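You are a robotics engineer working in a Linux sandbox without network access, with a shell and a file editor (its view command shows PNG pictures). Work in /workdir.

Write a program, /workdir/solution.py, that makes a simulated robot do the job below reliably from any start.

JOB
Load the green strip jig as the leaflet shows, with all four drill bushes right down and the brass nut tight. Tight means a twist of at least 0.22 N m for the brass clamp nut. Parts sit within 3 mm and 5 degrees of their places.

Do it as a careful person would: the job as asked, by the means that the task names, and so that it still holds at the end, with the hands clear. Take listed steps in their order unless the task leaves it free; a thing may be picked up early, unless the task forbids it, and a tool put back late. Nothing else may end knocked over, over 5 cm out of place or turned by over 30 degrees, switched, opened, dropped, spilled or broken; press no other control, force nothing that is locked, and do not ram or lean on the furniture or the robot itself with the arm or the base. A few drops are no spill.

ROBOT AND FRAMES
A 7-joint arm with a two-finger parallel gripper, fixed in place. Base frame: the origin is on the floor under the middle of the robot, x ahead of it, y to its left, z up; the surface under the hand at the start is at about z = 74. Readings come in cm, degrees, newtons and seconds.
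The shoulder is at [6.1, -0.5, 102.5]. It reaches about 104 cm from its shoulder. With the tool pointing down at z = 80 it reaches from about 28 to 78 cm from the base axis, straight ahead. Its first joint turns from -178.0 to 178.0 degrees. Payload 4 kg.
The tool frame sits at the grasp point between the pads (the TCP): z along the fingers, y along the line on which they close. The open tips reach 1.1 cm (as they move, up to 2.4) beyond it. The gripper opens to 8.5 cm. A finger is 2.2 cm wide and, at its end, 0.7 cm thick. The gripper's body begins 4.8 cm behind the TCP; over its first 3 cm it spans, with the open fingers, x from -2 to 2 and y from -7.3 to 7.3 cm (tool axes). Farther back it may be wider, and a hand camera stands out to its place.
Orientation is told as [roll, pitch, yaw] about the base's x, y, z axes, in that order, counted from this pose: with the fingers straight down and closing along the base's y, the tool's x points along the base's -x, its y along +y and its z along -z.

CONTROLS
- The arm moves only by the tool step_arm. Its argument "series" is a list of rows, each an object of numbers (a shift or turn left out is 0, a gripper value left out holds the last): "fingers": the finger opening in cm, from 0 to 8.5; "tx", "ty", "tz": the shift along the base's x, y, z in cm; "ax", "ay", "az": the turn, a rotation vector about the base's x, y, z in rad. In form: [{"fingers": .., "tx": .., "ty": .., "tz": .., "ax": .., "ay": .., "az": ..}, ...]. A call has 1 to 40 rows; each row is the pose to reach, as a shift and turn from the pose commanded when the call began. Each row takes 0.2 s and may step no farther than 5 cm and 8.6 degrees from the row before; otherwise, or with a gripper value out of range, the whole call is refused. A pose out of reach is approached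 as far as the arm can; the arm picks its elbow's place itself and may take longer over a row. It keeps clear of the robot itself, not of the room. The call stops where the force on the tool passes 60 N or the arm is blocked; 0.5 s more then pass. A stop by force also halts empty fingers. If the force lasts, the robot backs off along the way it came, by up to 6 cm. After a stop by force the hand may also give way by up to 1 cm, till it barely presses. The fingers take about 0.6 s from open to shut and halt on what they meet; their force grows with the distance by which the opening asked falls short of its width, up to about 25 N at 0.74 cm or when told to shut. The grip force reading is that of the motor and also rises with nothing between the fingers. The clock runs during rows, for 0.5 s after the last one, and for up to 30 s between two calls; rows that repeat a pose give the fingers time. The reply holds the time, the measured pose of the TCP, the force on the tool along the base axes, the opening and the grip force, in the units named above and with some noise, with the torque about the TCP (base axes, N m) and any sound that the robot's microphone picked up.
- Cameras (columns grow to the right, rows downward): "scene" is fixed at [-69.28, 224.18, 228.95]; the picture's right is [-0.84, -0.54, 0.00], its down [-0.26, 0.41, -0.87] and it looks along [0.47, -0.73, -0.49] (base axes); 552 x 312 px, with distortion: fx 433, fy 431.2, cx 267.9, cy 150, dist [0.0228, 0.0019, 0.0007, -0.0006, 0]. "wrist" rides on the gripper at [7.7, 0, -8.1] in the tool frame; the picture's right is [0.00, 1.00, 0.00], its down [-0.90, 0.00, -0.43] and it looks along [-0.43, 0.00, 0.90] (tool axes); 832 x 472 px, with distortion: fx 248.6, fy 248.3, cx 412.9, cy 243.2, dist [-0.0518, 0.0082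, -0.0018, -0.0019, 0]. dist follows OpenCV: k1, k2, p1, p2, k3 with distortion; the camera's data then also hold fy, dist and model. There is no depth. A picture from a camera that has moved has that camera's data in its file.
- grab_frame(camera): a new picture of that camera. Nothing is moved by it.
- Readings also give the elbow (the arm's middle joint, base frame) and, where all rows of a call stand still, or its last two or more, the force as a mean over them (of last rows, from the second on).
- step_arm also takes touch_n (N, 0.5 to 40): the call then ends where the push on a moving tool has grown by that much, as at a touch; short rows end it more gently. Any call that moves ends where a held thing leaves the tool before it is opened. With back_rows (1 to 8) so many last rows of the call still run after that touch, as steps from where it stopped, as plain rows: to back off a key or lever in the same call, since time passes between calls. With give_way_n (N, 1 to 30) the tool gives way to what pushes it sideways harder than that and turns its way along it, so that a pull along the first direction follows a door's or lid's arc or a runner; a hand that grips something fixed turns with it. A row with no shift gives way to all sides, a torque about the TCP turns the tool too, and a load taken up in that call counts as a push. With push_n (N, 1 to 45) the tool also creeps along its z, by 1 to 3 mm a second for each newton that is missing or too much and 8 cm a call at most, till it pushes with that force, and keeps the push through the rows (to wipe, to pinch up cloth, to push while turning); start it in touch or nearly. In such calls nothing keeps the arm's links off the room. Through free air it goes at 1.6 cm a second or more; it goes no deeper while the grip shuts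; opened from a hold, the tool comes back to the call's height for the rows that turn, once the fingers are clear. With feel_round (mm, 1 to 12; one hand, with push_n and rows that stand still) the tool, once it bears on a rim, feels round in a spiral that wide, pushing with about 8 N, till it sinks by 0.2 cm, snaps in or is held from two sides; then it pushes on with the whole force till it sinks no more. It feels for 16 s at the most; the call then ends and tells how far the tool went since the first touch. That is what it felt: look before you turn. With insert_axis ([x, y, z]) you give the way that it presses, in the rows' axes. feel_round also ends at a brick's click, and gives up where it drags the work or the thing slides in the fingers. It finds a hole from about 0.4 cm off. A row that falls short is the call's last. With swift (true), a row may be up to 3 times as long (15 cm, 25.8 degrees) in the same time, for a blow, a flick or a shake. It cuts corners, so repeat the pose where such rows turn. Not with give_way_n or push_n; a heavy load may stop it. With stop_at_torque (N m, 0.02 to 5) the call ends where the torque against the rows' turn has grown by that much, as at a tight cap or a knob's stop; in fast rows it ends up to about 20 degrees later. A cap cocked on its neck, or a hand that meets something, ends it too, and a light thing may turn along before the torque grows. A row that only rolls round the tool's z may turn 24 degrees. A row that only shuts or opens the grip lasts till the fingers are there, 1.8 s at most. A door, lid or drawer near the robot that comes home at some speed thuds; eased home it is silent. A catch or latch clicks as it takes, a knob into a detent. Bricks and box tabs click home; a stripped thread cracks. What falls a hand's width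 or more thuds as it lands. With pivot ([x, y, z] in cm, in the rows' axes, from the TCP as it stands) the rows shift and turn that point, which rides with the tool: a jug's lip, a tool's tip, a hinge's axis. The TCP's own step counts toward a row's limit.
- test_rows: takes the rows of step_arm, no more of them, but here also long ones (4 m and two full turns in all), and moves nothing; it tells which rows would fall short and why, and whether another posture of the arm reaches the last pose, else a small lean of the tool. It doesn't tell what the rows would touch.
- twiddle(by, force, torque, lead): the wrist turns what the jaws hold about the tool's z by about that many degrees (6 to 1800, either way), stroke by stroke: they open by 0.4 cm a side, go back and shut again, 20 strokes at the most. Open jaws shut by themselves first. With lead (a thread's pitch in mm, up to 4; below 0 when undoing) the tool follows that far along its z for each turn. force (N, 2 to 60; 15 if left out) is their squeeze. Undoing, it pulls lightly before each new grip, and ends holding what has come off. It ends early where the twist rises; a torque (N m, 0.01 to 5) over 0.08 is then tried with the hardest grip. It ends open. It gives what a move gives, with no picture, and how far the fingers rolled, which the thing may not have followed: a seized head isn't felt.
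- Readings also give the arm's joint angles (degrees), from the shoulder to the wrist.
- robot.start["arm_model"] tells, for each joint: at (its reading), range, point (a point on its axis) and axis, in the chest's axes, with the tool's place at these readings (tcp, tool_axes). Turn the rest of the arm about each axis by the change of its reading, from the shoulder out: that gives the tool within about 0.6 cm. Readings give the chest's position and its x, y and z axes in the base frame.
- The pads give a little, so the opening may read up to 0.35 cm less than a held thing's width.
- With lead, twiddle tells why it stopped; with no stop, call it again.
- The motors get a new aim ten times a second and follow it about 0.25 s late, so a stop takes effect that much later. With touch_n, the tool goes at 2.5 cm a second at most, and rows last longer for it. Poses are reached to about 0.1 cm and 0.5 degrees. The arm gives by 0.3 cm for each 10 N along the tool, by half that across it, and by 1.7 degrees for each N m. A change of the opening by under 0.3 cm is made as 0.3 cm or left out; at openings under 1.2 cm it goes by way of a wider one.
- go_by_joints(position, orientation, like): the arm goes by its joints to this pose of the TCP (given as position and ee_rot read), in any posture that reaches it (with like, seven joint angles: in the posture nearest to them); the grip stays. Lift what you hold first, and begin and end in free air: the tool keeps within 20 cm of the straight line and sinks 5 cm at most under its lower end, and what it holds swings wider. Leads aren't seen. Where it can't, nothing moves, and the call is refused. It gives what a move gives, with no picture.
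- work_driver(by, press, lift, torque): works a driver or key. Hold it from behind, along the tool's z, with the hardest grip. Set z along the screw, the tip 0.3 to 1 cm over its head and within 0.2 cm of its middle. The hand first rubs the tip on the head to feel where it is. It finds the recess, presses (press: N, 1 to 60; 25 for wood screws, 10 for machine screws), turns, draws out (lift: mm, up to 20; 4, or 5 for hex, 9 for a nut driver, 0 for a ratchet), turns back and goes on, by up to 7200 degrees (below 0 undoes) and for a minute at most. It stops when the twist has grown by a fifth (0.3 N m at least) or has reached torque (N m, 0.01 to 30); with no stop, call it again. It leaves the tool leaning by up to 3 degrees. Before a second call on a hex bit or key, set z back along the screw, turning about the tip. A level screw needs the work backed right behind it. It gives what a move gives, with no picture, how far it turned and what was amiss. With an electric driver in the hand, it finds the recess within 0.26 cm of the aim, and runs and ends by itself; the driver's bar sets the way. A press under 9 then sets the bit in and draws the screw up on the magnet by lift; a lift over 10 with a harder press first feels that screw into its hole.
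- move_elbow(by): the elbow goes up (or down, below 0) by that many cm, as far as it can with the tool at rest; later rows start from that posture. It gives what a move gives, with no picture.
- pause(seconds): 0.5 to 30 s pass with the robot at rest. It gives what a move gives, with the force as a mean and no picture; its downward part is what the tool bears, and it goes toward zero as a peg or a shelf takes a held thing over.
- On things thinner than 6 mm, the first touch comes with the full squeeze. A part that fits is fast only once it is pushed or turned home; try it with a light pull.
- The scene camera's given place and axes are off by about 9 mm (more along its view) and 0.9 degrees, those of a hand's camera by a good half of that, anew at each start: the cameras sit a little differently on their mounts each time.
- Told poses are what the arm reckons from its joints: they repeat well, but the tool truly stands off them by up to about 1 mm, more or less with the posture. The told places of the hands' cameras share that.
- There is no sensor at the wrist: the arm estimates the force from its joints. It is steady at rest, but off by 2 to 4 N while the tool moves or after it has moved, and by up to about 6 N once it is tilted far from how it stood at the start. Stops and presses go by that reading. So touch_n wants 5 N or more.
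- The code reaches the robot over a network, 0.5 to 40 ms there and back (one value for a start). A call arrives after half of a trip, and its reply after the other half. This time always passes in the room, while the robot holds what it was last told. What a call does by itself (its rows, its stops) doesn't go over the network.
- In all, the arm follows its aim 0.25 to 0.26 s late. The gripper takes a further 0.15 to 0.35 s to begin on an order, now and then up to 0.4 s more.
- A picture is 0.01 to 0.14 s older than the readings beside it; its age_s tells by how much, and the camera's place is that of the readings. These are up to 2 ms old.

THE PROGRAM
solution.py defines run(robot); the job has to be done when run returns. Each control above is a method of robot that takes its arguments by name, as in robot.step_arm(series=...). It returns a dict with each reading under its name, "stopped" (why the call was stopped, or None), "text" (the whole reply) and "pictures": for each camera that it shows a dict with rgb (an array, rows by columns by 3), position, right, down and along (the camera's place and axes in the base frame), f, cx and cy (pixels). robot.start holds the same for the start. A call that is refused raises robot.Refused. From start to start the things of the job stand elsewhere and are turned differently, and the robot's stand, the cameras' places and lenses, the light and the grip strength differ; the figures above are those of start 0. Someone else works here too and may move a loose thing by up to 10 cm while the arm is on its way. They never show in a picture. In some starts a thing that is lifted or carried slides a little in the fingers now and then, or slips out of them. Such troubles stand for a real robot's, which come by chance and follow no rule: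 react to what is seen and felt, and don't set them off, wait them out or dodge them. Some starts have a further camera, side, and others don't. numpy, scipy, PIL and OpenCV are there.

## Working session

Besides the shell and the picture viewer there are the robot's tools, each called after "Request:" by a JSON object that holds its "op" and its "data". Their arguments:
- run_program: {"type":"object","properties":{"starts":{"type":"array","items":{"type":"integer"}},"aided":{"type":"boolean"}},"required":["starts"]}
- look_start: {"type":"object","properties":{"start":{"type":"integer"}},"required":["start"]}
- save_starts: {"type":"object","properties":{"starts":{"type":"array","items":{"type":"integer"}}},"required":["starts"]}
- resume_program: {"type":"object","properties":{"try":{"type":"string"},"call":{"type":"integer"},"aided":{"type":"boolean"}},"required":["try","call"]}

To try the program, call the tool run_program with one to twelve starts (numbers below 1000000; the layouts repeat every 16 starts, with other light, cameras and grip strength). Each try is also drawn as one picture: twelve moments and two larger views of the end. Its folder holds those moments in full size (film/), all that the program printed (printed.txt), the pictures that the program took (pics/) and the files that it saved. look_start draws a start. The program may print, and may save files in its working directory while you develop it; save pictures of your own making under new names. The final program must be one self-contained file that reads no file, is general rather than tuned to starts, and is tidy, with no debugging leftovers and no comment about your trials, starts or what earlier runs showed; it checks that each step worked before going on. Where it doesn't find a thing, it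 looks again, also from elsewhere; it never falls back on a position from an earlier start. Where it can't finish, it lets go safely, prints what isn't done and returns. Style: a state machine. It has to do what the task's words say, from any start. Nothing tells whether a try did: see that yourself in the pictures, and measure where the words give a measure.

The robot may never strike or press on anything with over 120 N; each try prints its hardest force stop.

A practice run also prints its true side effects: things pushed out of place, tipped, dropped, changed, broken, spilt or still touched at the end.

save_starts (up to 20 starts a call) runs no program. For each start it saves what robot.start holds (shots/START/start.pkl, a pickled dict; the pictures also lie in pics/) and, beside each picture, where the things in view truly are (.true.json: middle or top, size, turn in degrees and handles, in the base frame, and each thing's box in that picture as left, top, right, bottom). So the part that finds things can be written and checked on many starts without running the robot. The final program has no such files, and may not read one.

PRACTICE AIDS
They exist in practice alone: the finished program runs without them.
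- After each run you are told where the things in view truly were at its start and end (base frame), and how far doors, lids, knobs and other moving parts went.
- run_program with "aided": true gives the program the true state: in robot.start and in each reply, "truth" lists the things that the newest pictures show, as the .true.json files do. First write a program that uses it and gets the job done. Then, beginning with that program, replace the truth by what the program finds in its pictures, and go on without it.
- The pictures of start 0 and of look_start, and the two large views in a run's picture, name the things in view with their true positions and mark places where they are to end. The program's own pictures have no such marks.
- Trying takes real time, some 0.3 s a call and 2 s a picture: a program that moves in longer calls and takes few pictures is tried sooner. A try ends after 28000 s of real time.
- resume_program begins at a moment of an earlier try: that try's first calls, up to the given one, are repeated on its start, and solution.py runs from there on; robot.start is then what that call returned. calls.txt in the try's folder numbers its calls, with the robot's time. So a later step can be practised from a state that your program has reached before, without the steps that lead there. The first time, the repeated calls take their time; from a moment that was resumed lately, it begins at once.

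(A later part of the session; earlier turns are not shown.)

```bash
cd /workdir/dev/src; cat 40_finding.py
```

```text
# ---------------------------------------------------------------- finding things by their edges

LEVEL = np.eye(6)[[0, 1, 5]]    # the freedoms of a thing on a level surface: x, y and yaw
FOUND = 0.31                    # the score from which a thing counts as seen; bare wood gives about 0.1
SURE = 0.5                      # the score from which no other reading of its edges is tried
STILL_THERE = 0.23              # the score that will do for a thing that is expected
BARE = 0.09                     # the most relief that bare wood shows


def visible_edges(thing, shot, others=()):
    """A thing's edge points in view: places, pixels and their normals in the picture."""
    points, tangents = thing.shape.outline(carry(inverse(thing.pose), shot.eye))
    points, tangents = carry(thing.pose, points), tangents @ thing.pose[:3, :3].T
    keep = shot.shows(points)
    sight = (thing.middle - shot.eye) / np.linalg.norm(thing.middle - shot.eye)
    for other in others:
        aside = np.linalg.norm(np.cross(other.middle - shot.eye, sight))
        if keep.any() and aside < other.shape.radius + thing.shape.radius:
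            keep &= ~other.hides(points, shot.eye)
    points, tangents = points[keep], tangents[keep]
    pixels = shot.pixels(points)
    run = shot.pixels(points + 0.01 * tangents) - pixels
    return points, pixels, run[:, ::-1] * (1, -1) / (np.linalg.norm(run, axis=1, keepdims=True) + 1e-9)


def without_edges(shot, things):
    """A copy of a shot with the edges of known things rubbed out."""
    known = np.zeros(shot.size[::-1], np.uint8)
    for thing in things:
        _, pixels, normals = visible_edges(thing, shot, things)
        run = 2.5 * normals[:, ::-1] * (1, -1)
        cv2.polylines(known, np.stack([pixels - run, pixels + run], 1).round().astype(np.int32), False, 1, 2)
    rest = copy.copy(shot)
    rest.tensor = shot.tensor * (known == 0)[..., None]
    return rest


def nearest_edges(shot, pixels, normals, width):
    """For each point, the gap in pixels to the best edge of the picture nearby, and its merit (0 to 1)."""
    offsets = 0.5 * np.arange(-round(5 * width) - 1, round(5 * width) + 2)
    xx, xy, yy = np.moveaxis(sample(shot.tensor, pixels[:, None] + offsets[:, None] * normals[:, None]), -1, 0)
    nx, ny = normals[:, :1], normals[:, 1:]
    across = np.maximum(xx * nx * nx + 2 * xy * nx * ny + yy * ny * ny, 0)
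    match = np.maximum(2 * across - xx - yy, 0) / (xx + yy + EDGE_CONTRAST ** 2)
    left, middle, right = np.sqrt(across[:, :-2]), np.sqrt(across[:, 1:-1]), np.sqrt(across[:, 2:])
    merit = ((middle > left) & (middle >= right)) * (match * np.exp(-0.5 * (offsets / width) ** 2))[:, 1:-1]
    best = np.arange(len(pixels)), merit.argmax(1)
    bend = np.minimum(left[best] - 2 * middle[best] + right[best], -1e-9)
    return offsets[best[1] + 1] + 0.25 * np.clip((left[best] - right[best]) / bend, -1, 1), merit[best]


def edge_pull(shot, points, pixels, normals):
    """By how many pixels each edge moves across itself for a cm along x, y and z."""
    return np.stack([((shot.pixels(points + 0.01 * axis) - pixels) * normals).sum(1) * 100 for axis in np.eye(3)], 1)


def edge_score(thing, shots, others=()):
    """The mean merit of a thing's edges, near shots counting for more; low if only those of one direction are there."""
    seen, expected = np.zeros((2, 2)), 6 * np.eye(2)
    for shot in shots:
        points, pixels, normals = visible_edges(thing, shot, others)
        if len(points):
            weight = (25 / max(np.linalg.norm(thing.middle - shot.eye), 15)) ** 2
            across = edge_pull(shot, points, pixels, normals)[:, :2]
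            across /= np.linalg.norm(across, axis=1, keepdims=True) + 1e-9
            seen += weight * (across.T * nearest_edges(shot, pixels, normals, 0.8)[1]) @ across
            expected += weight * across.T @ across
    return min(seen.trace() / expected.trace(), 1.5 * np.linalg.eigvals(np.linalg.solve(expected, seen)).real.min())


def fit(thing, shots, others=(), freedoms=LEVEL, slack=(3, 2, 1.5, 1, 1)):
    """Move a thing until its edges lie on those in the shots; `slack` is the search width in pixels.

    Each freedom is a shift and a rotation vector about the thing's middle.
    """
    thing = Thing(thing.shape, thing.pose)
    shots = [shot for shot in shots if shot.shows(thing.surface).any()]
    for width in slack:
        centre, found = thing.middle, []
        for shot in shots:
            points, pixels, normals = visible_edges(thing, shot, others)
            if len(points):
                pull = edge_pull(shot, points, pixels, normals)
                slopes = np.hstack([pull, np.cross(points - centre, pull)]) @ freedoms.T
                found.append((slopes, *nearest_edges(shot, pixels, normals, width)))
        if not found:
            break
        slopes, gaps, merits = map(np.concatenate, zip(*found))
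        step = np.zeros(len(freedoms))
        for _ in range(4):
            weighted = slopes.T * merits / (1 + ((gaps - slopes @ step) / (0.6 * width)) ** 2)
            step = np.linalg.solve(weighted @ slopes + 20 * np.eye(len(step)), weighted @ gaps)
        thing.pose = shift(*centre) @ nudge(step @ freedoms) @ shift(*-centre) @ thing.pose
    thing.score = edge_score(thing, shots, others)
    return thing


def scan(things, axes, reach, shots, without=(), count=4):
    """Try each thing at all shifts up to `reach` along two axes, and return the likeliest."""
    steps = spread(-reach, reach, 0.15)
    shifts = np.stack(np.meshgrid(steps, steps), -1).reshape(-1, 2) @ np.asarray(axes, float)
    totals, counts = np.zeros((len(things), len(shifts))), np.full((len(things), 1), 12.0)
    for shot in shots:
        xx, xy, yy = cv2.split(shot.tensor)
        scale = shot.clear_of(without) / (xx + yy + EDGE_CONTRAST ** 2)
        directions = cv2.merge([(xx - yy) * scale, 2 * xy * scale])
        for i, thing in enumerate(things):
            points, _, normals = visible_edges(thing, shot)
            points, normals = points[::1 + len(points) // 100], normals[::1 + len(points) // 100]
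            if len(points):
                doubled = np.column_stack([normals[:, 0] ** 2 - normals[:, 1] ** 2, 2 * normals.prod(1)])
                seen = sample(directions, shot.pixels(points + shifts[:, None]))
                totals[i] += seen.reshape(len(shifts), -1) @ doubled.ravel()
                counts[i] += len(points)
    scores = totals / counts
    return [Thing(things[i].shape, shift(*shifts[scores[i].argmax()]) @ things[i].pose, scores[i].max())
            for i in np.argsort(-scores.max(1))[:count]]


def direction_map(shots, grid, z):
    """The edges on the level plane at height z, agreed between the shots, as exp(2i * angle)."""
    total = np.zeros(grid.size[::-1], np.complex64)
    weights = np.zeros(grid.size[::-1], np.float32)
    for shot in shots:
        flat, valid = shot.flatten(shot.tones, grid, z)
        height = np.float32(shot.eye[2] - z)
        squared = grid.away_from(shot.eye) ** 2 + height ** 2
        weight = valid * (height / squared) ** 2
        xx, xy, yy = edge_tensor(flat)
        faint = np.float32(EDGE_CONTRAST * grid.step * shot.lens[0, 0]) ** 2 / squared
        total += (xx - yy + np.complex64(2j) * xy) * (weight / (xx + yy + faint))
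        weights += weight
    return total / (weights + np.float32(2e-4))


def relief_map(shots, grid, z, without):
    """How much the shots disagree about the plane at height z; NaN where fewer than two show it."""
    sums, squares = np.zeros((2, *grid.size[::-1], 3), np.float32)
    weights, squared_weights = np.zeros((2, *grid.size[::-1], 1), np.float32)
    wide = (int(6 / grid.step),) * 2
    for shot in shots:
        flat, valid = shot.flatten(shot.tones, grid, z, without)
        height, away = np.float32(shot.eye[2] - z), grid.away_from(shot.eye)
        mask = (valid & (away < 1.6 * height)).astype(np.float32)[..., None]
        detail = (cv2.GaussianBlur(flat, (0, 0), 0.15 / grid.step)
                  - cv2.blur(flat * mask, wide) / (cv2.blur(mask, wide)[..., None] + np.float32(1e-6)))
        weight = mask * (height / (away ** 2 + height ** 2))[..., None]
        sums += weight * detail
        squares += weight * detail ** 2
        weights += weight
        squared_weights += weight ** 2
    spare = weights ** 2 - squared_weights
    relief = np.sqrt(np.maximum((squares * weights - sums ** 2) / (spare + 1e-12), 0).sum(-1))
    return np.where(spare[..., 0] > 0.1 * weights[..., 0] ** 2, relief, np.nan)


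def peaks(image, grid, apart):
    """The cells (column, row) that are the highest within `apart`, highest first."""
    rows, columns = np.nonzero(image == ndimage.maximum_filter(image, int(2 * apart / grid.step) | 1))
    order = np.argsort(-image[rows, columns])
    return np.column_stack([columns[order], rows[order]])


def lumps(shots, grid, z, known):
    """The points of the plane at height z where something stands that is not known."""
    raised = np.clip(np.nan_to_num(relief_map(shots, grid, z, known)) - BARE, 0, BARE) / BARE
    image = cv2.GaussianBlur(raised, (0, 0), 0.7 / grid.step) - cv2.GaussianBlur(raised, (0, 0), 3 / grid.step)
    return [grid.points((column, row), z) for column, row in peaks(image, grid, 1.5)[:12] if image[row, column] > 0.2]


def sweep(image, grid, places, stamp, yaws, count):
    """Slide and turn a stamp over a map.  Returns the best (score, pose), best first.

    The stamp's values stand at `places` (x + iy); complex values are directions and turn with it.
    """
    places = places / grid.step
    size = [fft.next_fast_len(n + int(np.abs(places).max()) + 2) for n in image.shape]
    spectrum = fft.fft2(image, size)
    best, best_yaw = np.full(image.shape, -1, np.float32), np.zeros(image.shape, np.float32)
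    for yaw in yaws:
        spin = np.exp(1j * np.radians(yaw))
        kernel, cells = np.zeros(size, np.complex64), (places * spin).round()
        np.add.at(kernel, (cells.imag.astype(int), cells.real.astype(int)),
                  stamp * spin ** 2 if np.iscomplexobj(stamp) else stamp)
        score = fft.ifft2(spectrum * fft.fft2(kernel).conj()).real[:grid.size[1], :grid.size[0]]
        best_yaw[score > best] = yaw
        np.maximum(best, score, out=best)
    return [(float(best[row, column]), shift(*grid.points((column, row), 0)) @ turn("z", best_yaw[row, column]))
            for column, row in peaks(best, grid, 0.8)[:count]]


def upright_guesses(shape, shots, grid, floor, count):
    """Where the top edges in the shots suggest a shape that stands upright on the level `floor`."""
    top = shape.solids[0].surface(5)[:, 2].max()
    points, tangents = shape.outline(np.array([0.0, 0.0, 1000.0]))
    keep = (np.abs(points[:, 2] - top) < 0.75) & (np.abs(tangents[:, 2]) < 0.5)
    stamp = -(tangents[keep] @ (1, 1j, 0)) ** 2 / keep.sum()
    yaws = [0] if shape.round else np.arange(0, 360 if shape is BLOCK else 180, 45 / shape.length)
    found = sweep(direction_map(shots, grid, floor + top), grid, points[keep] @ (1, 1j, 0), stamp, yaws, count)
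    return [Thing(shape, shift(z=floor) @ pose, score) for score, pose in found if score > 0.3]


@functools.cache
def resting(shape, tilt):
    """The pose of a shape that rests on z = 0, its middle over the origin and its top tilted toward x."""
    pose = turn("y", tilt) @ shift(*-shape.middle)
    return shift(z=-carry(pose, shape.surface)[:, 2].min()) @ pose


def resting_guesses(shapes, point, shots, without=()):
    """The likeliest ways in which round shapes rest on the level of a point, near that point."""
    near = [shot for shot in shots if shot.shows(point[None] + UP)[0]]
    near = sorted(near, key=lambda shot: np.linalg.norm(shot.eye - point))[:4]
    things = [Thing(shape, shift(*point) @ turn("z", yaw) @ resting(shape, tilt)) for shape in shapes
              for tilt in RESTS[shape] for yaw in (range(0, 360, 15) if tilt % 180 else [0])]
    return scan(things, np.eye(3)[:2], 1.8, near, without, 12)


def best_of(things):
    """The thing with the highest score, or None if none counts as seen."""
    return max((thing for thing in things if thing.score > FOUND), key=lambda thing: thing.score, default=None)


def area_under(shots, margin, step):
    eyes = np.array([shot.eye for shot in shots])
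    return Grid(eyes.min(0) - margin, eyes.max(0) + margin, step)


def find_jig(shots, bench):
    guesses = upright_guesses(JIG, shots, area_under(shots, 30, 0.17), bench, 4)
    return best_of(fit(guess, shots, slack=(4, 3, 2, 1.5, 1)) for guess in guesses)


def find_leaflet(shots, bench, facing):
    """The leaflet, by the step from wood to paper along its lower edge; it stands toward `facing`."""
    grid = area_under(shots, 55, 0.5)
    maps = [shot.flatten(cv2.blur(shot.tones @ np.float32([1, -2, 0]), (3, 3)), grid, bench) for shot in shots]
    seen = sum(valid.astype(np.float32) for _, valid in maps)
    paleness = sum(flat * valid for flat, valid in maps) / np.maximum(seen, 1)
    wood = np.median(paleness[(seen > 0) & (grid.away_from(np.mean([shot.eye for shot in shots], 0)) < 20)])
    paleness = np.clip(paleness - wood, -0.3, 0.7) * (seen > 0)
    half = LEAFLET.width / 2
    paper = (spread(0, 3, 0.5)[:, None] + 1j * spread(-half, half, 0.5)).ravel()
    around = (spread(-3, 3, 0.5)[:, None] + 1j * spread(-half - 4, half + 4, 0.5)).ravel()
    around = around[(around.real < 0) | (np.abs(around.imag) > half + 1)]
    stamp = np.concatenate([np.full(len(paper), 1 / len(paper)), np.full(len(around), -1 / len(around))])
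    guesses = sweep(paleness, grid, np.concatenate([paper, around]), stamp, facing + np.arange(-80, 81, 2), 4)
    return best_of(fit(Thing(LEAFLET, shift(z=bench) @ pose @ shift(y=aside) @ LEAFLET_STAND), shots, slack=(9, 6, 4, 3, 2, 1.5))
                   for _, pose in guesses for aside in (-2, 0, 2))



def find_held(held, shot):
    """The part between the pads, which may have slid since it was `held`, in the tool's frame.

    A round part can only sink; a bar can also shift along the pads and turn between them.
    """
    x, y, z = shot.tool[:3, :3].T
    guesses = [Thing(held.shape, shift(z=drop) @ shot.tool @ held.pose) for drop in (0, -0.3, -0.6, -0.9, 0.3)]
    freedoms = np.eye(6)[[2]]
    if not held.shape.round:
        freedoms = np.array([[*x, 0, 0, 0], [*z, 0, 0, 0], [0, 0, 0, *y]])
        pads = shift(z=finger_tip(shot.opening) - 0.6)
        turned = [shot.tool @ pads @ turn("y", angle) @ inverse(pads) @ held.pose for angle in range(-30, 31, 3)]
        guesses += scan([Thing(held.shape, pose) for pose in turned], (x, z), 1.2, [shot])
    fits = [fit(guess, [shot], freedoms=freedoms) for guess in guesses]
    seen = max(fits, key=lambda thing: thing.score + 0.03 * (thing is fits[0]))
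    return Thing(held.shape, inverse(shot.tool) @ seen.pose, seen.score)
```

```bash
cd /workdir/dev/src; cat 50_scene.py 60_arm.py
```

```text
# ---------------------------------------------------------------- what stands on the bench

class Scene:
    def __init__(self, bench, jig, leaflet):
        self.bench, self.jig, self.leaflet = bench, jig, leaflet
        self.seated = {}    # the part in each filled seat of the jig
        self.loose = []     # the other parts, and the block

    @property
    def fixed(self):
        return [self.leaflet, self.jig, *self.seated.values()]

    @property
    def things(self):
        return self.fixed + self.loose

    @property
    def empty_seats(self):
        return [seat for seat in SEATS if seat not in self.seated]

    def others(self, thing):
        return [other for other in self.things if other is not thing]

    def place_of(self, seat):
        return self.jig.pose @ shift(seat.along, 0, seat.foot)

    def wanted(self, shape):
        return 1 if shape is BLOCK else sum(seat.shape is shape for seat in self.empty_seats)

    def loose_of(self, shape):
        """The best seen things of a shape, no more than the job wants."""
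        alike = [thing for thing in self.loose if thing.shape is shape]
        return sorted(alike, key=lambda thing: -thing.score)[:self.wanted(shape)]

    def missing(self):
        return [shape for shape in RESTS if len(self.loose_of(shape)) < self.wanted(shape)]

    def update(self, shots, grid):
        """Find anew the loose things that these shots show within the grid."""
        shown = [thing for thing in self.loose if grid.holds(thing.middle) and self._shown(thing, shots)]
        self.loose = [thing for thing in self.loose if thing not in shown]
        guesses = [thing for thing in shown if not thing.shape.round]
        for shape in filter(self.wanted, (PLATE, BLOCK, STRIP)):
            guesses += upright_guesses(shape, shots, grid, self.bench, 2)
        self._admit(self._fit(guesses, shots), shots)
        for block in self.loose_of(BLOCK):
            guesses = [Thing(shape, block.pose @ shift(x, 0, BLOCK_FLOOR)) for shape in filter(self.wanted, (LARGE, SMALL))
                       for x, diameter in BLOCK.holes if diameter > 2 * shape.solids[1].radius]
            self._admit(self._fit(guesses, shots, [block]), shots, [block])
        doubtful = self._find_round(shots, grid, [thing for thing in shown if thing.shape.round])
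        if self.missing():
            self._find_on_top(shots, grid, doubtful)

    def confirm(self, shot, near):
        """Refit the loose things round a point to one shot; False if one of them is not there."""
        all_there = True
        for thing in self.loose:
            if thing.distance(near) < 12 and self._shown(thing, [shot]):
                seen = fit(thing, [shot], self.others(thing))
                all_there &= seen.score > STILL_THERE
                if seen.score > FOUND and thing.distance(near) < 3:
                    thing.pose = seen.pose
        return all_there

    def clearance(self, tool, opening, obstacles, held=None, floor=0.0):
        """The least gap from the hand, and what it holds, to the obstacles and to a level above the bench."""
        moving = [Thing(hand_shape(round(opening, 1)), tool)] + ([Thing(held.shape, tool @ held.pose)] if held else [])
        points = np.vstack([thing.surface for thing in obstacles])
        points = points[np.linalg.norm(points - carry(tool, (0, 0, -9)), axis=1) < 23]
        return min(min(thing.distance(points).min(initial=10), thing.surface[:, 2].min() - self.bench - floor)
                   for thing in moving)

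    def _find_round(self, shots, grid, guesses):
        """Take on the round parts on the bench, however they rest.  Returns all that was tried."""
        shapes = [shape for shape in RESTS if shape.round and self.wanted(shape)]
        for shape in shapes:
            standing = upright_guesses(shape, shots, grid, self.bench, 5)
            guesses = guesses + standing + [thing.upside_down() for thing in standing if 180 in RESTS[shape]]
        fitted = self._fit(guesses, shots)
        self._admit(fitted, shots, least=SURE)
        for point in lumps(shots, grid, self.bench, self.things):
            fitted += self._fit(resting_guesses(shapes, point, shots, self.things), shots)
        self._admit(fitted, shots)
        return fitted

    def _find_on_top(self, shots, grid, doubtful):
        """Look for missing parts that lean on other things, lie on them or stick in them."""
        shapes, shots = self.missing(), [without_edges(shot, self.things) for shot in shots]
        holders = [thing for thing in self.others(self.leaflet) if not thing.shape.round]
        guesses = []
        for holder in holders:
            low, high = holder.shape.solids[0].low, holder.shape.solids[0].high
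            for x, y in itertools.product(spread(low[0], high[0], 3.3), spread(low[1], high[1], 3.3)):
                point = carry(holder.pose, (x, y, high[2]))
                if grid.holds(point):
                    guesses += resting_guesses([shape for shape in shapes if shape.round], point, shots)
        guesses = sorted(guesses, key=lambda thing: -thing.score)[:24]
        guesses += sorted((thing for thing in doubtful if thing.shape in shapes), key=lambda thing: -thing.score)[:8]
        guesses += [Thing(seat.shape, self.place_of(seat)) for seat in self.empty_seats if seat.shape in shapes]
        for shape, lift in itertools.product([shape for shape in shapes if not shape.round], np.arange(0, 4, 0.6)):
            guesses += upright_guesses(shape, shots, grid, self.bench + lift, 2)
        fitted = self._fit(guesses, shots, holders)
        for thing in fitted[:]:
            askew = fit(thing, shots, self.things, np.eye(6), (6, 4, 3, 3, 2, 2, 1.5, 1, 1))
            if askew.score > thing.score + 0.04:
                fitted.append(askew)
        self._admit(fitted, shots, holders)

    def _shown(self, thing, shots):
        points = thing.surface[thing.surface[:, 2] > thing.middle[2]]
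        hiders = [other for other in self.others(thing) if not other.shape.round]
        shares = [np.mean(shot.shows(points) & ~np.any([other.hides(points, shot.eye) for other in hiders], axis=0))
                  for shot in shots if angle_between(shot.eye - thing.middle, UP) < 55]
        return max(shares, default=0) > 0.6

    def _has_room(self, thing, holders):
        return not any(thing.overlaps(other) for other in self.things if other not in holders)

    def _fit(self, guesses, shots, holders=()):
        return [fit(guess, shots, self.things) for guess in guesses if self._has_room(guess, holders)]

    def _admit(self, fitted, shots, holders=(), least=FOUND):
        """Take on the fitted things that are seen, the best first."""
        for thing in sorted(fitted, key=lambda thing: -thing.score):
            if thing.score > least and self._has_room(thing, holders) and self._shown(thing, shots):
                self.loose.append(thing)


# ---------------------------------------------------------------- the arm

DOWN = np.diag([-1.0, 1.0, -1.0, 1.0])    # the tool at roll, pitch and yaw 0
CAMERA_PLACE = np.array([7.7, 0.0, -8.1])
AZIMUTHS = (-150, 85)                     # beyond these the arm comes near the mast on its stand


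def tool_pose(point, heading, pitch):
    """The tool with its camera side toward `heading` and its fingers pitched up toward that side."""
    return shift(*point) @ turn("z", heading + 180) @ turn("y", pitch) @ DOWN


def heading_of(tool):
    return bearing(tool[:3, 1]) + 90


def pitch_of(tool):
    return float(np.degrees(np.arctan2(tool[:3, 2] @ toward(heading_of(tool)), -tool[2, 2])))


def change(start, goal):
    """The shift and the rotation vector (rad) from one pose to another, along the base's axes."""
    return np.concatenate([origin(goal) - origin(start), Rotation.from_matrix(goal[:3, :3] @ start[:3, :3].T).as_rotvec()])


def moved(pose, step):
    """The pose after a shift and a turn about its own origin, given along the base's axes."""
    return shift(*origin(pose)) @ nudge(step) @ shift(*-origin(pose)) @ pose


def row_to(start, goal):
    return dict(zip(("tx", "ty", "tz", "ax", "ay", "az"), change(start, goal).tolist()))


def eased(count):
    """Shares of a way, one for each of `count` rows, that start and end slowly."""
    speeds = np.minimum(np.minimum(np.arange(count) + 1, count - np.arange(count)), 3)
    return np.cumsum(speeds) / speeds.sum()


class Arm:
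    def __init__(self, robot):
        self.robot, self.mount = robot, None
        self.note(robot.start)
        model = robot.start["arm_model"]
        joints = np.array(model["point"])
        self.shoulder = np.array(robot.start["chest position"]) + (*joints[0, :2], joints[1, 2])
        self.upper, self.fore, self.hand = np.linalg.norm(
            np.diff([joints[1], joints[3], joints[5], model["tcp"]], axis=0), axis=1)

    def note(self, reply):
        self.reply, self.opening, self.wrist = reply, reply["grip_width"], reply["joint angles"][6]
        self.pose = shift(*reply["position"]) @ turn("xyz", reply["ee_rot"]) @ DOWN
        return reply.get("stopped")

    def azimuth(self, point):
        return bearing(point - self.shoulder)

    def radius(self, point):
        return float(np.hypot(*(point - self.shoulder)[:2]))

    def at(self, radius, azimuth, z):
        return self.shoulder * (1, 1, 0) + radius * toward(azimuth) + z * UP

    def spare_reach(self, tool):
        wrist = carry(tool, (0, 0, -self.hand))
        return self.upper + self.fore - 1.5 - np.linalg.norm(wrist - self.shoulder)

    def reaches(self, tool):
        """Whether the arm gets there with its elbow up and its wrist well inside its ranges."""
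        line = carry(tool, (0, 0, -self.hand)) - self.shoulder
        length = np.linalg.norm(line)
        if length < 30 or self.spare_reach(tool) < 0 or not AZIMUTHS[0] < bearing(line) < AZIMUTHS[1]:
            return False
        rise = np.arctan2(line[2], np.hypot(*line[:2])) - np.arccos(
            (self.fore ** 2 + length ** 2 - self.upper ** 2) / (2 * self.fore * length))
        forearm = (np.cos(rise) * toward(bearing(line)) + np.sin(rise) * UP) @ tool[:3, :3]
        return 12 < angle_between(forearm, UP) < 110 and abs(bearing(forearm)) < 155

    def swing(self, tool):
        """The tool's heading against the arm's azimuth; the last joint reads about the same."""
        return wrap(heading_of(tool) - self.azimuth(origin(tool)))

    def polar(self, tool):
        point = origin(tool)
        return np.array([self.radius(point), self.azimuth(point), point[2], self.swing(tool), pitch_of(tool)])

    def from_polar(self, values):
        radius, azimuth, z, swing, pitch = values
        return tool_pose(self.at(radius, azimuth, z), azimuth + swing, pitch)

    def unwind(self, azimuth, z):
        """Go to a posture with the elbow up and the wrist in the middle of its range."""
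        self.note(self.robot.go_by_joints(position=self.at(50, azimuth, z).tolist(), like=[azimuth, 20, 0, 80, 0, 80, 0],
                                          orientation=[0, 0, wrap(azimuth - 180)]))

    def follow(self, poses, **options):
        """Pass through the poses, one a row, and rest at the last.  Returns why it stopped, if it did."""
        start, rows = self.pose, []
        for i, pose in enumerate(poses):
            rows.append(row_to(start, pose))
            last = i == len(poses) - 1
            if last or len(rows) == 38 or np.linalg.norm(change(start, pose)[3:]) > 2.7:
                stopped = self.note(self.robot.step_arm(series=rows + rows[-1:] * last, **options))
                if stopped:
                    return stopped
                start, rows = pose, []
        return None

    def slide(self, goal, stride=2.0, **options):
        """Go straight to a pose, by at most `stride` a row."""
        step = change(self.pose, goal)
        length = max(np.linalg.norm(step[:3]) / stride, np.degrees(np.linalg.norm(step[3:])) / 7)
        return self.follow([moved(self.pose, share * step) for share in eased(int(length) + 3)], **options)

    def settle(self, goal):
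        """Take out what is left of the error at a pose in free air."""
        error = change(self.pose, goal)
        if np.linalg.norm(error[:3]) > 0.025 or np.degrees(np.linalg.norm(error[3:])) > 0.15:
            return self.slide(goal)
        return None

    def rise(self, height, stride=2.0):
        return self.slide(shift(z=height) @ self.pose, stride)

    def feel_down(self, z, force=6.0, stride=0.3):
        """Go straight down until the TCP is at height z or meets something."""
        return self.slide(shift(z=z - self.pose[2, 3]) @ self.pose, stride, touch_n=force)

    def fingers(self, opening):
        self.note(self.robot.step_arm(series=[{"fingers": float(min(opening, FULL_OPENING))}] * 3))

    def shoot(self):
        shot = Shot(self.robot.grab_frame(camera="wrist")["pictures"]["wrist"], self.pose, self.opening, self.mount)
        self.mount = shot.mount
        return shot
```

```bash
cd /workdir/dev/src; cat 70_planning.py
```

```text
# ---------------------------------------------------------------- choosing ways and grips

TRAVEL_FLOOR = 3.3    # no loose thing is higher than this
RAKE_OPENING = 7.0
# For an upright part: the height of the point that the pads take, and how far the tips go below it.
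GRIPS = {STRIP: (0.6, 0.4), PLATE: (0.7, 0.5), LARGE: (2.0, 0.45), SMALL: (2.0, 0.45),
         COLLAR: (0.7, 0.45), NUT: (1.2, 0.7)}


@dataclass
class Grip:
    """How to take a part: the tool's pose, the width held, and the part in the tool's frame."""

    tool: np.ndarray
    width: float
    held: Thing
    cost: float
    opening: float = None        # the opening with which the hand comes
    target: np.ndarray = None    # the pose at which the part is then put
    seat: Seat = None            # the seat in the jig, if that is where
    misses: int = 0              # how often the part did not go in

    def tool_at(self, pose):
        return pose @ inverse(self.held.pose)


def plan_way(arm, scene, goal, held=None):
    """Poses, one a row, from the arm's pose to `goal`, round the robot and over all that stands in the way."""
    start, end = arm.polar(arm.pose), arm.polar(goal)
    start[3] = arm.wrist + wrap(start[3] - arm.wrist)
    span = np.abs(end - start) * (1, np.radians(start[0]), 0, 0.2, 0.3)
    marks = np.linspace(start, end, int(np.linalg.norm(span) / 1.5) + 2)
    for mark in marks[1:-1]:
        for _ in range(40):
            mark[0] += min(arm.spare_reach(arm.from_polar(mark)), 0)
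            if scene.clearance(arm.from_polar(mark), arm.opening, scene.fixed, held, TRAVEL_FLOOR) > 0.8:
                break
            mark[2] += 0.7
    apart = np.abs(np.subtract.outer(*[np.arange(len(marks))] * 2))
    marks[:, 2] = (marks[:, 2] - np.maximum(apart - 1, 0)).max(1)
    marks = np.vstack([start, marks, end])
    poses = [arm.from_polar(mark) for mark in marks]
    steps = np.array([change(a, b) for a, b in zip(poses, poses[1:])])
    rows = np.cumsum([0, *np.maximum(np.linalg.norm(steps[:, :3], axis=1) / (2.5 if held else 4.0),
                                     np.degrees(np.linalg.norm(steps[:, 3:], axis=1)) / 7) + 1e-6])
    shares = eased(int(rows[-1]) + 3)
    way = [arm.from_polar([np.interp(share * rows[-1], rows, column) for column in marks.T]) for share in shares]
    first, last = inverse(poses[0]) @ arm.pose, inverse(poses[-1]) @ goal
    return [pose @ nudge(change(np.eye(4), first) * (1 - share) + change(np.eye(4), last) * share)
            for pose, share in zip(way, shares)]


def plan_view(arm, scene, eye, target, swing=0.0):
    """A pose that shows `target` from `eye`, or from as near there as the arm can get."""
    outward = toward(arm.azimuth(eye))
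    for back in range(0, 40, 2):
        place = eye + back * (0.3 * UP - outward)
        heading = arm.azimuth(place) + swing
        slant = np.degrees(np.arctan2((target - place) @ toward(heading), place[2] - target[2]))
        for pitch in slant + np.array([10, 20, 30, 0]):
            tool = tool_pose((0, 0, 0), heading, pitch)
            tool = shift(*place - carry(tool, CAMERA_PLACE)) @ tool
            if arm.reaches(tool) and scene.clearance(tool, FULL_OPENING, scene.things, floor=TRAVEL_FLOOR) > 1:
                return tool
    return None


def sides_of(part):
    """The ways to have a part between the pads: its pose, the point taken, the closing direction, width and cost."""
    shape, point = part.shape, (0, 0, GRIPS[part.shape][0])
    if not shape.round:
        # The pads take out any roll about a bar's length.
        pose = part.pose @ turn("x", -np.degrees(np.arctan2(part.pose[2, 1], part.pose[2, 2])))
        return [(pose, (along, 0, point[2]), pose[:3, 1], shape.width, 0.4 * along ** 2)
                for pose in (pose, pose @ turn("z", 180)) for along in (0, -1.5, 1.5, -3, 3)]
    if not 3 < part.tilt < 177:
        poses = [part.pose @ turn("z", spin) for spin in range(0, 360, 15)]
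        return [(pose, point, pose[:3, 1], shape.width, 0) for pose in poses]
    pose = shift(*origin(part.pose)) @ turn("z", bearing(part.axis)) @ turn("y", part.tilt)
    along = toward(bearing(part.axis))
    return ([(pose, point, s * pose[:3, 1], shape.width, 0) for s in BOTH]
            + [(pose, shape.middle, s * along, np.ptp(part.surface @ along), 6) for s in BOTH if 60 < part.tilt < 120])


def grips_on(part):
    """All the grips on a part, not yet checked for reach or room."""
    lowest = part.surface[:, 2].min() + 0.2
    depths = {GRIPS[part.shape][1]: 0} if part.tilt < 30 or part.tilt > 150 else {1.0: 0, 0.45: 2}
    asides = (0, -0.5, 0.5) if part.shape.round else (0,)
    for (pose, point, closing, width, cost), pitch in itertools.product(sides_of(part), range(-24, 65, 8)):
        heading, tip, point = bearing(closing) + 90, finger_tip(width), carry(pose, point)
        tool = tool_pose((0, 0, 0), heading, pitch)
        # A pitched pad has one low corner, and the part is taken near that one.
        contact = carry(tool, (-np.clip(0.015 * pitch, -0.5, 0.5), 0, tip - 0.6))
        corner = carry(tool, [(-PAD, 0, tip), (PAD, 0, tip)])[:, 2].min()
        for aside, depth in itertools.product(asides, depths):
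            place = point - contact + aside * toward(heading)
            there = shift(*place[:2], max(point[2] - depth, lowest) - corner) @ tool
            yield Grip(there, width, Thing(part.shape, inverse(there) @ pose),
                       cost + abs(pitch) / 12 + 6 * abs(aside) + depths[depth])


def room_round(scene, tool, openings, part):
    """The gap beside the hand at these openings; 0 if it would touch anything but the part."""
    others = scene.others(part)
    if min(scene.clearance(tool, opening, others) for opening in openings) < 0.1:
        return 0.0
    return min(scene.clearance(shift(z=0.7) @ tool, opening, others) for opening in openings)


def workable(arm, tool):
    """Whether the hand can come down to this pose, with its fingers closing level."""
    return abs(tool[2, 1]) < 0.1 and -43 < pitch_of(tool) < 67 and arm.reaches(tool) and arm.reaches(shift(z=5) @ tool)


def can_put(arm, scene, grip, pose, part=None):
    tool = grip.tool_at(pose)
    return workable(arm, tool) and room_round(scene, tool, (grip.width, grip.width + 0.9), part) > 0


def choose_grip(arm, scene, part, targets):
    """The best grip that takes a part and sets it at one of the targets, given as (pose, cost)."""
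    @functools.cache
    def widest(index):
        """The gap beside the fingers, and by how much they can be wider than the part."""
        tool, width = grips[index].tool, grips[index].width
        if scene.clearance(tool, width + 1.8, [part]) < 0.1:
            return 0.0, 0.0
        return max((min(room_round(scene, tool, (width, width + extra), part), extra / 2), extra)
                   for extra in (1.8, 1.2, 0.7))

    grips, pairs = [grip for grip in grips_on(part) if workable(arm, grip.tool)], []
    for index, grip in enumerate(grips):
        first = arm.swing(grip.tool)
        for target, cost in targets:
            there = grip.tool_at(target)
            if abs(there[2, 1]) < 0.1:
                turning = abs(first) + abs(arm.swing(there) - first)
                pairs.append((cost + grip.cost + abs(pitch_of(there)) / 24 + turning / 300, index, target))
    best = None
    for cost, index, target in sorted(pairs, key=lambda pair: pair[0]):
        if best and cost >= best.cost:
            break
        if workable(arm, grips[index].tool_at(target)):
            gap, extra = widest(index)
            cost += 4 * (0.9 - gap)
            if gap > 0.2 and (not best or cost < best.cost) and can_put(arm, scene, grips[index], target, part):
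                best = replace(grips[index], cost=cost, opening=grips[index].width + extra, target=target)
    return best


def grip_to_seat(arm, scene, part, seat):
    places = [Thing(seat.shape, scene.place_of(seat) @ turn("z", spin)) for spin in (0, 180)]
    if seat.shape is COLLAR:
        places += [place.upside_down() for place in places]
    grip = choose_grip(arm, scene, part, [(place.pose, 0) for place in places])
    return grip and replace(grip, seat=seat)


def spare_places(arm, scene, part):
    """Poses near the jig, with their costs, at which to set a part down no less upright than it was.

    A lying part is set upright by the hand tilted far to one side, so that needs room and reach.
    """
    def merit(spot, swing):
        room = min(shape.radius + 8, *(other.distance(spot + UP) for other in others))
        if part.tilt > 30:
            tilted = tool_pose(spot + 3 * UP, arm.azimuth(spot) + swing, 66)
            room += 3 * scene.clearance(tilted, shape.width, others, floor=-2) + 20 * arm.reaches(tilted)
        return room - 0.03 * np.linalg.norm(spot - part.middle) - 0.1 * abs(arm.radius(spot) - 55)

    shape, others, jig = part.shape, scene.others(part), scene.jig.pose
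    front = np.sign(carry(inverse(jig), arm.shoulder)[1])
    spots = [carry(jig, (x, front * y, 0)) for x in range(-32, 33, 4) for y in range(0, 19, 3)]
    spot, swing = max(itertools.product(spots, (-95, 95)), key=lambda choice: merit(*choice))
    places = []
    for tilt, yaw in itertools.product((0, 90, 180), swing + np.arange(-180, 180, 20)):
        pose = shift(*spot) @ turn("z", arm.azimuth(spot) + yaw) @ resting(shape, tilt)
        if tilt == 0 or (shape is COLLAR and tilt == 180):
            places.append((pose, 0))
        elif shape.round and tilt < part.tilt + 45:
            places.append((pose, 16 + abs(yaw - swing) / 8 if tilt == 90 else 45))
    places = [(pose, cost) for pose, cost in places if min(Thing(shape, pose).gap_to(other) for other in others) > 1]
    # Where a pad would reach the bench first, the part may be let go just above it.
    return places + [(shift(z=0.4) @ pose, cost + 4) for pose, cost in places]


def grip_to_spare_place(arm, scene, part):
    return choose_grip(arm, scene, part, spare_places(arm, scene, part))


def plan_rake(arm, scene, part, seat):
    """Two poses between which the open fingers draw a bar, that lies too far out, into reach."""
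    normal = part.pose[:3, 1] * np.sign(part.pose[:3, 1] @ (part.middle - arm.shoulder))
    others, tip = scene.others(part), finger_tip(RAKE_OPENING)
    for pitch in range(16, 57, 8):
        tool = tool_pose((0, 0, 0), bearing(normal), pitch)
        corner = origin(part.pose) + normal * (2.7 + 1.1 * np.tan(np.radians(pitch))) + 0.35 * UP
        tool = shift(*corner - carry(tool, (-PAD, 0, tip))) @ tool
        if not workable(arm, tool) or room_round(scene, tool, [RAKE_OPENING], part) < 0.4:
            continue
        for length, slant in itertools.product(range(4, 25, 2), (0, -20, 20, -40, 40)):
            pull = -length * toward(bearing(normal) + slant)
            stages = [shift(*share * pull) for share in np.linspace(0.2, 1, length)]
            if all(min(Thing(part.shape, stage @ part.pose).gap_to(other) for other in others) > 0.5
                   and room_round(scene, stage @ tool, [RAKE_OPENING], part) > 0.4 for stage in stages):
                scene.loose.remove(part)
                grip = grip_to_seat(arm, scene, Thing(part.shape, shift(*pull * (1 - 2 / length)) @ part.pose), seat)
                scene.loose.append(part)
                if grip and arm.reaches(stages[-1] @ tool):
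                    return tool, stages[-1] @ tool
    return None
```

```bash
cd /workdir/dev/src; cat 80_job.py
```

```text
# ---------------------------------------------------------------- the job

BENCH = 74.0      # about the height of the bench top
HOVER = 4.2       # how high over a grip the hand takes its last look
OVER_JIG = 9.1    # the height of a part's foot when it is brought over the jig
TIGHT = 0.3       # the twist that the nut must bear: 0.22 and a margin


class State(Enum):
    """Each state is the method of Job by that name, which returns the next state."""

    ORIENT = auto()
    SURVEY = auto()
    CHOOSE = auto()
    SEARCH = auto()
    SWEEP = auto()
    RAKE = auto()
    AIM = auto()
    TAKE = auto()
    BRING = auto()
    LOWER = auto()
    RELEASE = auto()
    PRESS = auto()
    SCREW = auto()
    TIGHTEN = auto()
    INSPECT = auto()
    RECOVER = auto()
    DONE = auto()


HANDLING = {State.RAKE, State.AIM, State.TAKE, State.BRING, State.LOWER}
# How often a state may be entered for one seat before the job is given up.
PATIENCE = dict.fromkeys(State, 16) | {State.ORIENT: 9, State.SWEEP: 4, State.BRING: 40, State.TIGHTEN: 4}


class Stopped(Exception):
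    """A step did not get to its end."""


def check(trouble):
    if trouble:
        raise Stopped(trouble)


class Job:
    def __init__(self, robot):
        self.arm = Arm(robot)
        self.scene = None
        self.overviews = []
        self.focus = origin(self.arm.pose)    # where to look next for what is not known
        self.part = self.grip = self.rake_way = None
        self.holding = self.tight = False
        self.touch_error = 0.0                # how much too high the fingers felt the last seated part
        self.visits = Counter()
        self.round = 0                        # how often the present state was entered before
        self.broken_off = None

    def run(self):
        state = State.ORIENT
        try:
            while state is not State.DONE:
                visit = state, len(self.scene.seated) if self.scene else 0
                self.round = self.visits[visit]
                self.visits[visit] += 1
                if self.round >= PATIENCE[state]:
                    break
                try:
                    state = getattr(self, state.name.lower())()
                except (Stopped, self.arm.robot.Refused):
                    if state is not State.RECOVER:
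                        self.broken_off, state = state, State.RECOVER
        finally:
            self.leave()
            self.report(state)

    # ---- the states

    def orient(self):
        """Look over the bench from high up until the jig and the leaflet are found."""
        arm = self.arm
        azimuth = float(np.clip(arm.azimuth(self.focus), AZIMUTHS[0] + 25, AZIMUTHS[1] - 25))
        self.focus = arm.at(50, azimuth + 35 * (self.round + 1) * (-1) ** self.round, BENCH)
        check(arm.rise(BENCH + 38 - arm.pose[2, 3]))
        arm.unwind(azimuth, BENCH + 38)
        for offset, swing, pitch in ((-22, 100, 0), (-8, 25, 28), (8, -25, 28), (22, -100, 0)):
            arm.slide(arm.from_polar((50, azimuth + offset, BENCH + 31, swing, pitch)), 4)
            self.overviews = self.overviews[-7:] + [arm.shoot()]
        bench = calibrate(self.overviews, BENCH)
        arm.mount = self.overviews[0].mount
        jig = bench and find_jig(self.overviews, bench)
        leaflet = jig and find_leaflet(self.overviews, bench, arm.azimuth(jig.middle))
        if leaflet:
            self.scene = Scene(bench, jig, leaflet)
            return State.SURVEY
        if jig:
            self.focus = jig.middle
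        return State.ORIENT

    def survey(self):
        """Look at the bench round the jig from nearer by, measure the jig and take stock."""
        arm, scene = self.arm, self.scene
        azimuth = arm.azimuth(scene.jig.middle) + 6 * wrap(self.round, 3)
        arcs = [(71, offset, 4.5) for offset in range(45, -46, -18)] + [(52, offset, -1) for offset in range(-39, 40, 26)]
        shots = self.look([(arm.at(radius, azimuth + offset, scene.bench + 26),
                            arm.at(radius + ahead, azimuth + offset, scene.bench), 0) for radius, offset, ahead in arcs])
        shots += self.look_at_jig()
        for shot in self.overviews:
            shot.mount_at(arm.mount)
        bench = calibrate(shots + self.overviews, scene.bench) or scene.bench
        arm.mount = shots[0].mount
        for thing in scene.things:
            thing.pose = shift(z=bench - scene.bench) @ thing.pose
        scene.bench = bench
        scene.jig = fit(scene.jig, shots, scene.others(scene.jig), slack=(6, 4, 3, 2, 1.5, 1, 1))
        scene.leaflet = fit(scene.leaflet, shots + self.overviews, slack=(9, 6, 4, 3, 2, 1.5))
        for seat, part in scene.seated.items():
            part.pose = scene.place_of(seat)
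        scene.update(shots, area_under(shots, 22, 0.125))
        return State.CHOOSE

    def choose(self):
        """Pick the part for the next seat, and how to get it there: at once, by way of a spare place, or raked in."""
        arm, scene = self.arm, self.scene
        if not scene.empty_seats:
            return State.INSPECT if self.tight else State.SCREW
        seat = scene.empty_seats[0]
        parts = scene.loose_of(seat.shape)
        parts = [part for part in parts if scene.jig.distance(part.middle) < 4.5 and part.middle[2] > scene.bench + 2.5] or parts
        for plan in (functools.partial(grip_to_seat, seat=seat), grip_to_spare_place):
            choices = [(grip, part) for part in parts if (grip := plan(arm, scene, part))]
            if choices:
                self.grip, self.part = min(choices, key=lambda choice: choice[0].cost)
                return State.AIM
        for part in parts:
            self.part, self.focus = part, part.middle
            self.rake_way = None if seat.shape.round else plan_rake(arm, scene, part, seat)
            if self.rake_way:
                return State.RAKE
        return State.SEARCH

    def search(self):
        """Look round where a part was last; go on to the whole bench if it is not there or keeps failing."""
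        scene = self.scene
        self.look_round(self.focus)
        lost = any(seat.shape in scene.missing() for seat in scene.empty_seats[:1])
        if lost or self.round % 6 == 5:
            return State.SWEEP
        return State.SURVEY if self.round % 6 == 4 else State.CHOOSE

    def sweep(self):
        """Look at all of the bench within reach, the nearest places first, until no part is missing."""
        arm, scene = self.arm, self.scene
        azimuth = arm.azimuth(scene.jig.middle) + 8 * wrap(self.round, 3)
        places = [arm.at(radius, azimuth + offset, scene.bench)
                  for radius, step in ((78, 20), (50, 27)) for offset in range(-3 * step, 3 * step + 1, step)]
        for place in sorted(places + [scene.jig.middle], key=lambda place: np.linalg.norm(place - self.focus)):
            with contextlib.suppress(Stopped):
                self.look_round(place)
            if self.round == 0 and not scene.missing():
                break
        return State.CHOOSE

    def rake(self):
        """Draw a bar that lies too far out toward the robot."""
        arm, (start, end) = self.arm, self.rake_way
        self.descend_to(self.hover_over(start, RAKE_OPENING))
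        arm.slide(end, 0.5, touch_n=20)
        arm.slide(shift(*0.5 * toward(heading_of(end))) @ arm.pose)
        check(arm.rise(HOVER))
        self.focus = self.part.middle + origin(end) - origin(start)
        return State.SEARCH

    def aim(self):
        self.grip.tool = self.hover_over(self.grip.tool, self.grip.opening)
        return State.TAKE

    def take(self):
        """Grip the part, make sure by its width and by sight that it is between the pads, and lift it."""
        arm, grip = self.arm, self.grip
        self.descend_to(grip.tool)
        arm.fingers(0)
        check(abs(arm.opening - grip.width + 0.05) > 0.3 and "the width is wrong")
        shot, meant = arm.shoot(), grip.tool @ grip.held.pose
        alongs = [0] if grip.held.shape.round else np.arange(-10, 10.1, 0.5)
        seen = max((fit(Thing(grip.held.shape, meant @ shift(along)), [shot]) for along in alongs),
                   key=lambda thing: thing.score - 0.05 * (np.linalg.norm(origin(thing.pose) - origin(meant)) > 0.7))
        check((seen.score < STILL_THERE or np.linalg.norm(origin(seen.pose) - origin(meant)) > 0.7) and "it lies elsewhere")
        grip.held.pose = inverse(arm.pose) @ seen.pose
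        self.scene.loose.remove(self.part)
        self.holding = True
        check(arm.rise(4.5, 1.0))
        return State.BRING

    def bring(self):
        """Carry the part over its place, and see how it now sits in the fingers."""
        arm, grip = self.arm, self.grip
        self.go(shift(z=OVER_JIG - grip.seat.foot if grip.seat else 4.5) @ grip.tool_at(grip.target))
        shot = arm.shoot()
        before, grip.held = grip.held, find_held(grip.held, shot)
        first, second = (shot.pixels(carry(shot.tool, thing.surface)) for thing in (before, grip.held))
        if np.linalg.norm(first - second, axis=1).mean() < 4:
            return State.LOWER
        if not can_put(arm, self.scene, grip, shift(z=0.3) @ grip.target):
            self.divert()
        return State.BRING

    def lower(self):
        """Let the part down until it bears; feel round for the hole if it stops short."""
        arm, grip = self.arm, self.grip
        goal = grip.tool_at(grip.target)
        clear = shift(z=0.7 + (grip.seat.entry - grip.seat.foot if grip.seat else 0)) @ goal
        if not arm.slide(clear, 0.45, touch_n=8):
            arm.settle(clear)
        for attempt in range(4):
            self.check_hold()
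            if attempt == 2:
                arm.note(arm.robot.step_arm(series=[{}] * 3, push_n=10, feel_round=3, insert_axis=[0, 0, -1]))
            arm.feel_down(goal[2, 3] - 0.5, stride=0.15)
            self.check_hold()
            if arm.pose[2, 3] - goal[2, 3] < (0.35 if attempt < 2 else 0.6) or not grip.seat:
                return State.RELEASE
        check(arm.rise(max(clear[2, 3] - arm.pose[2, 3], 0) + 0.5, 0.5))
        grip.misses += 1
        if grip.misses == 2:
            self.divert()
        return State.BRING

    def release(self):
        arm, grip = self.arm, self.grip
        if self.holding:
            arm.fingers(grip.width + 1.0)
        self.holding, self.focus = False, origin(grip.target)
        check(arm.rise(3.0, 0.7))
        if grip.seat:
            return State.PRESS
        self.scene.loose.append(Thing(grip.held.shape, grip.target))
        return State.SURVEY if grip.misses else State.SEARCH

    def press(self):
        """Press on the part that was put in, and feel whether it is right down."""
        scene, seat = self.scene, self.grip.seat
        scene.seated[seat] = Thing(seat.shape, scene.place_of(seat))
        error = self.feel_top(seat, seat.foot)
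        if -0.4 < error - self.touch_error < 0.28:
            self.touch_error = error if seat.shape is not NUT else self.touch_error
            return State.CHOOSE
        del scene.seated[seat]
        return State.SEARCH

    def screw(self):
        """Run the nut down its thread until it bears on the collar."""
        arm, scene, seat = self.arm, self.scene, SEATS[-1]
        nut = scene.seated[seat]
        foot = nut.pose[2, 3] - scene.jig.pose[2, 3]
        turns = max(foot - NUT_DOWN, 0) / THREAD_LEAD + 1
        self.straddle_nut()
        snug = arm.note(arm.robot.twiddle(by=float(min(360 * turns, 1500)), force=15, torque=TIGHT, lead=10 * THREAD_LEAD))
        check(arm.rise(2.5, 0.7))
        foot += self.feel_top(seat, foot) - self.touch_error
        nut.pose = scene.jig.pose @ shift(z=foot)
        if not NUT_DOWN - 0.25 < foot < seat.foot + 0.3:
            self.focus = scene.seated.pop(seat).middle
            return State.SEARCH
        return State.TIGHTEN if foot < NUT_DOWN + 0.12 and (snug or turns < 1.5) else State.SCREW

    def tighten(self):
        """Turn the nut on in short strokes until it bears the twist, told by the reading's drop as the fingers open."""
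        arm = self.arm
        self.straddle_nut()
        for _ in range(18):
            arm.fingers(0)
            check(arm.follow([arm.pose @ turn("z", 3), arm.pose @ turn("z", 6)]))
            twist = arm.reply["ft_torque"][2]
            arm.fingers(NUT.width + 0.8)
            self.tight = twist - arm.reply["ft_torque"][2] > TIGHT
            if self.tight:
                break
        check(arm.rise(2.5, 0.7))
        return State.INSPECT if self.tight else State.SCREW

    def inspect(self):
        """Look at the loaded jig from both ends; feel for any bush that is not plainly seen."""
        scene, shots = self.scene, self.look_at_jig()
        for seat in SEATS:
            part = scene.seated[seat]
            if seat.along and fit(part, shots, scene.others(part), slack=(1,)).score < FOUND:
                if abs(self.feel_top(seat, seat.foot) - self.touch_error) > 0.35:
                    self.focus = scene.seated.pop(seat).middle
                    return State.SEARCH
        return State.DONE

    def recover(self):
        """Get clear after a step broke off, and take up the job from what the hand now holds."""
        arm = self.arm
        if self.holding and arm.opening > self.grip.width - 0.5:
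            arm.rise(2.0, 0.5)
            return State.BRING
        if self.holding:
            self.holding, self.focus = False, origin(arm.pose)
        if self.broken_off in (State.TAKE, State.TIGHTEN):
            arm.fingers(arm.opening + 1.0)
        arm.rise(3.0, 1.0)
        if self.round % 4 == 3:
            check(arm.rise(BENCH + 38 - arm.pose[2, 3]))
            arm.unwind(arm.azimuth(origin(arm.pose)), BENCH + 38)
        return State.SEARCH if self.broken_off in HANDLING else self.broken_off

    # ---- the end

    def leave(self):
        """Set down whatever is still held, and take the hand clear of the work."""
        arm = self.arm
        if self.holding:
            with contextlib.suppress(Stopped, arm.robot.Refused):
                self.divert()
                self.go(shift(z=4.5) @ self.grip.tool_at(self.grip.target))
            arm.feel_down(self.scene.bench)
        if self.holding or arm.reply["grip_force"] > 5:
            arm.fingers(arm.opening + 1.0)
        arm.rise(max(BENCH + 25 - arm.pose[2, 3], 2))

    def report(self, state):
        if state is State.DONE:
            print("The jig is loaded and the nut is tight.")
            return
        undone = [f"put in the {seat.shape.name}" for seat in (self.scene.empty_seats if self.scene else SEATS)]
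        undone += ["check the loaded jig" if self.tight else "tighten the nut"]
        print(f"Gave up at {state.name}. Not done: {'; '.join(undone)}.")

    # ---- moving, looking and feeling

    def check_hold(self):
        check(self.holding and self.arm.opening < self.grip.width - 0.5 and "the part slipped out")

    def go(self, goal):
        arm = self.arm
        check(arm.follow(plan_way(arm, self.scene, goal, self.grip.held if self.holding else None)))
        check(np.linalg.norm(change(arm.pose, goal) * (1, 1, 1, 15, 15, 15)) > 1 and "the arm fell short")
        self.check_hold()

    def descend_to(self, tool):
        """From over a pose down to it, round a part and without meeting anything."""
        arm = self.arm
        check(arm.slide(shift(z=min(HOVER - 0.5, arm.pose[2, 3] - tool[2, 3])) @ tool))
        arm.feel_down(tool[2, 3])
        check(arm.pose[2, 3] > tool[2, 3] + 0.25 and "something is in the way")
        check(arm.settle(tool))

    def divert(self):
        """Send the held part to a spare place, as nearly upright as the hand can set it."""
        arm, grip = self.arm, self.grip
        places = spare_places(arm, self.scene, self.part)
        places = [(cost + abs(arm.swing(grip.tool_at(pose)) - arm.wrist) / 100, pose) for pose, cost in places
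                  if can_put(arm, self.scene, grip, pose)]
        if places:
            grip.target = min(places, key=lambda place: place[0])[1]
        else:
            grip.target = grip.tool @ grip.held.pose
        grip.seat = None

    def look(self, views):
        """A shot for each (eye, target, swing) that the arm can get to."""
        shots = []
        self.arm.fingers(FULL_OPENING)
        for view in views:
            tool = plan_view(self.arm, self.scene, *view)
            if tool is not None:
                self.go(tool)
                shots.append(self.arm.shoot())
        check(len(shots) < 2 and "there is no view")
        return shots

    def look_round(self, point):
        arm, point = self.arm, np.append(point[:2], self.scene.bench)
        out, side = toward(arm.azimuth(point)), toward(arm.azimuth(point) + 90)
        eyes = [point + a * out + b * side + 22 * UP for a, b in ((-9, -8), (3, -8), (3, 8), (-9, 8))]
        self.scene.update(self.look([(eye, point, 0) for eye in eyes]), Grid(point - 20, point + 20, 0.125))

    def look_at_jig(self):
        jig = self.scene.jig.middle
        side = toward(self.arm.azimuth(jig) + 90)
        return self.look([(jig + s * 10 * side + 17 * UP, jig, s * 80) for s in BOTH])

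    def hover_over(self, tool, opening):
        """Go over a pose at the part and look.  Returns the pose made good for where the part is seen."""
        before, self.focus = self.part.pose, self.part.middle
        self.arm.fingers(opening)
        self.go(shift(z=HOVER) @ tool)
        check(not self.scene.confirm(self.arm.shoot(), self.part.middle) and "something has moved")
        return self.part.pose @ inverse(before) @ tool

    def feel_top(self, seat, foot):
        """Press on a part in the jig whose foot is expected at height `foot`; returns how much higher it is."""
        arm, jig = self.arm, self.scene.jig
        opening = 1.2 if seat.along else 1.6
        top = foot + seat.shape.height
        point = carry(jig.pose, (seat.along, 0, top + finger_tip(opening)))
        tool = min((tool_pose(point, bearing(jig.pose[:3, 0]) + spin, 0) for spin in (0, 180)),
                   key=lambda tool: abs(arm.swing(tool) - arm.wrist))
        lift = max(1.8, 8.4 - top)
        self.go(shift(z=lift) @ tool)
        arm.fingers(opening)
        if not arm.slide(shift(z=1.5) @ tool, 0.45, touch_n=8):
            arm.feel_down(point[2] - 1.3, 8, 0.15)
        error = arm.pose[2, 3] + 0.1 - point[2]
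        check(arm.rise(max(lift - error, 1), 1.0))
        return error

    def straddle_nut(self):
        arm, nut = self.arm, self.scene.seated[SEATS[-1]]
        tool = tool_pose(origin(nut.pose) + (0.45 + finger_tip(NUT.width)) * UP, arm.azimuth(nut.middle) + 85, 0)
        arm.fingers(NUT.width + 1.4)
        self.go(shift(z=2.2) @ tool)
        self.descend_to(tool)


def run(robot):
    Job(robot).run()
```

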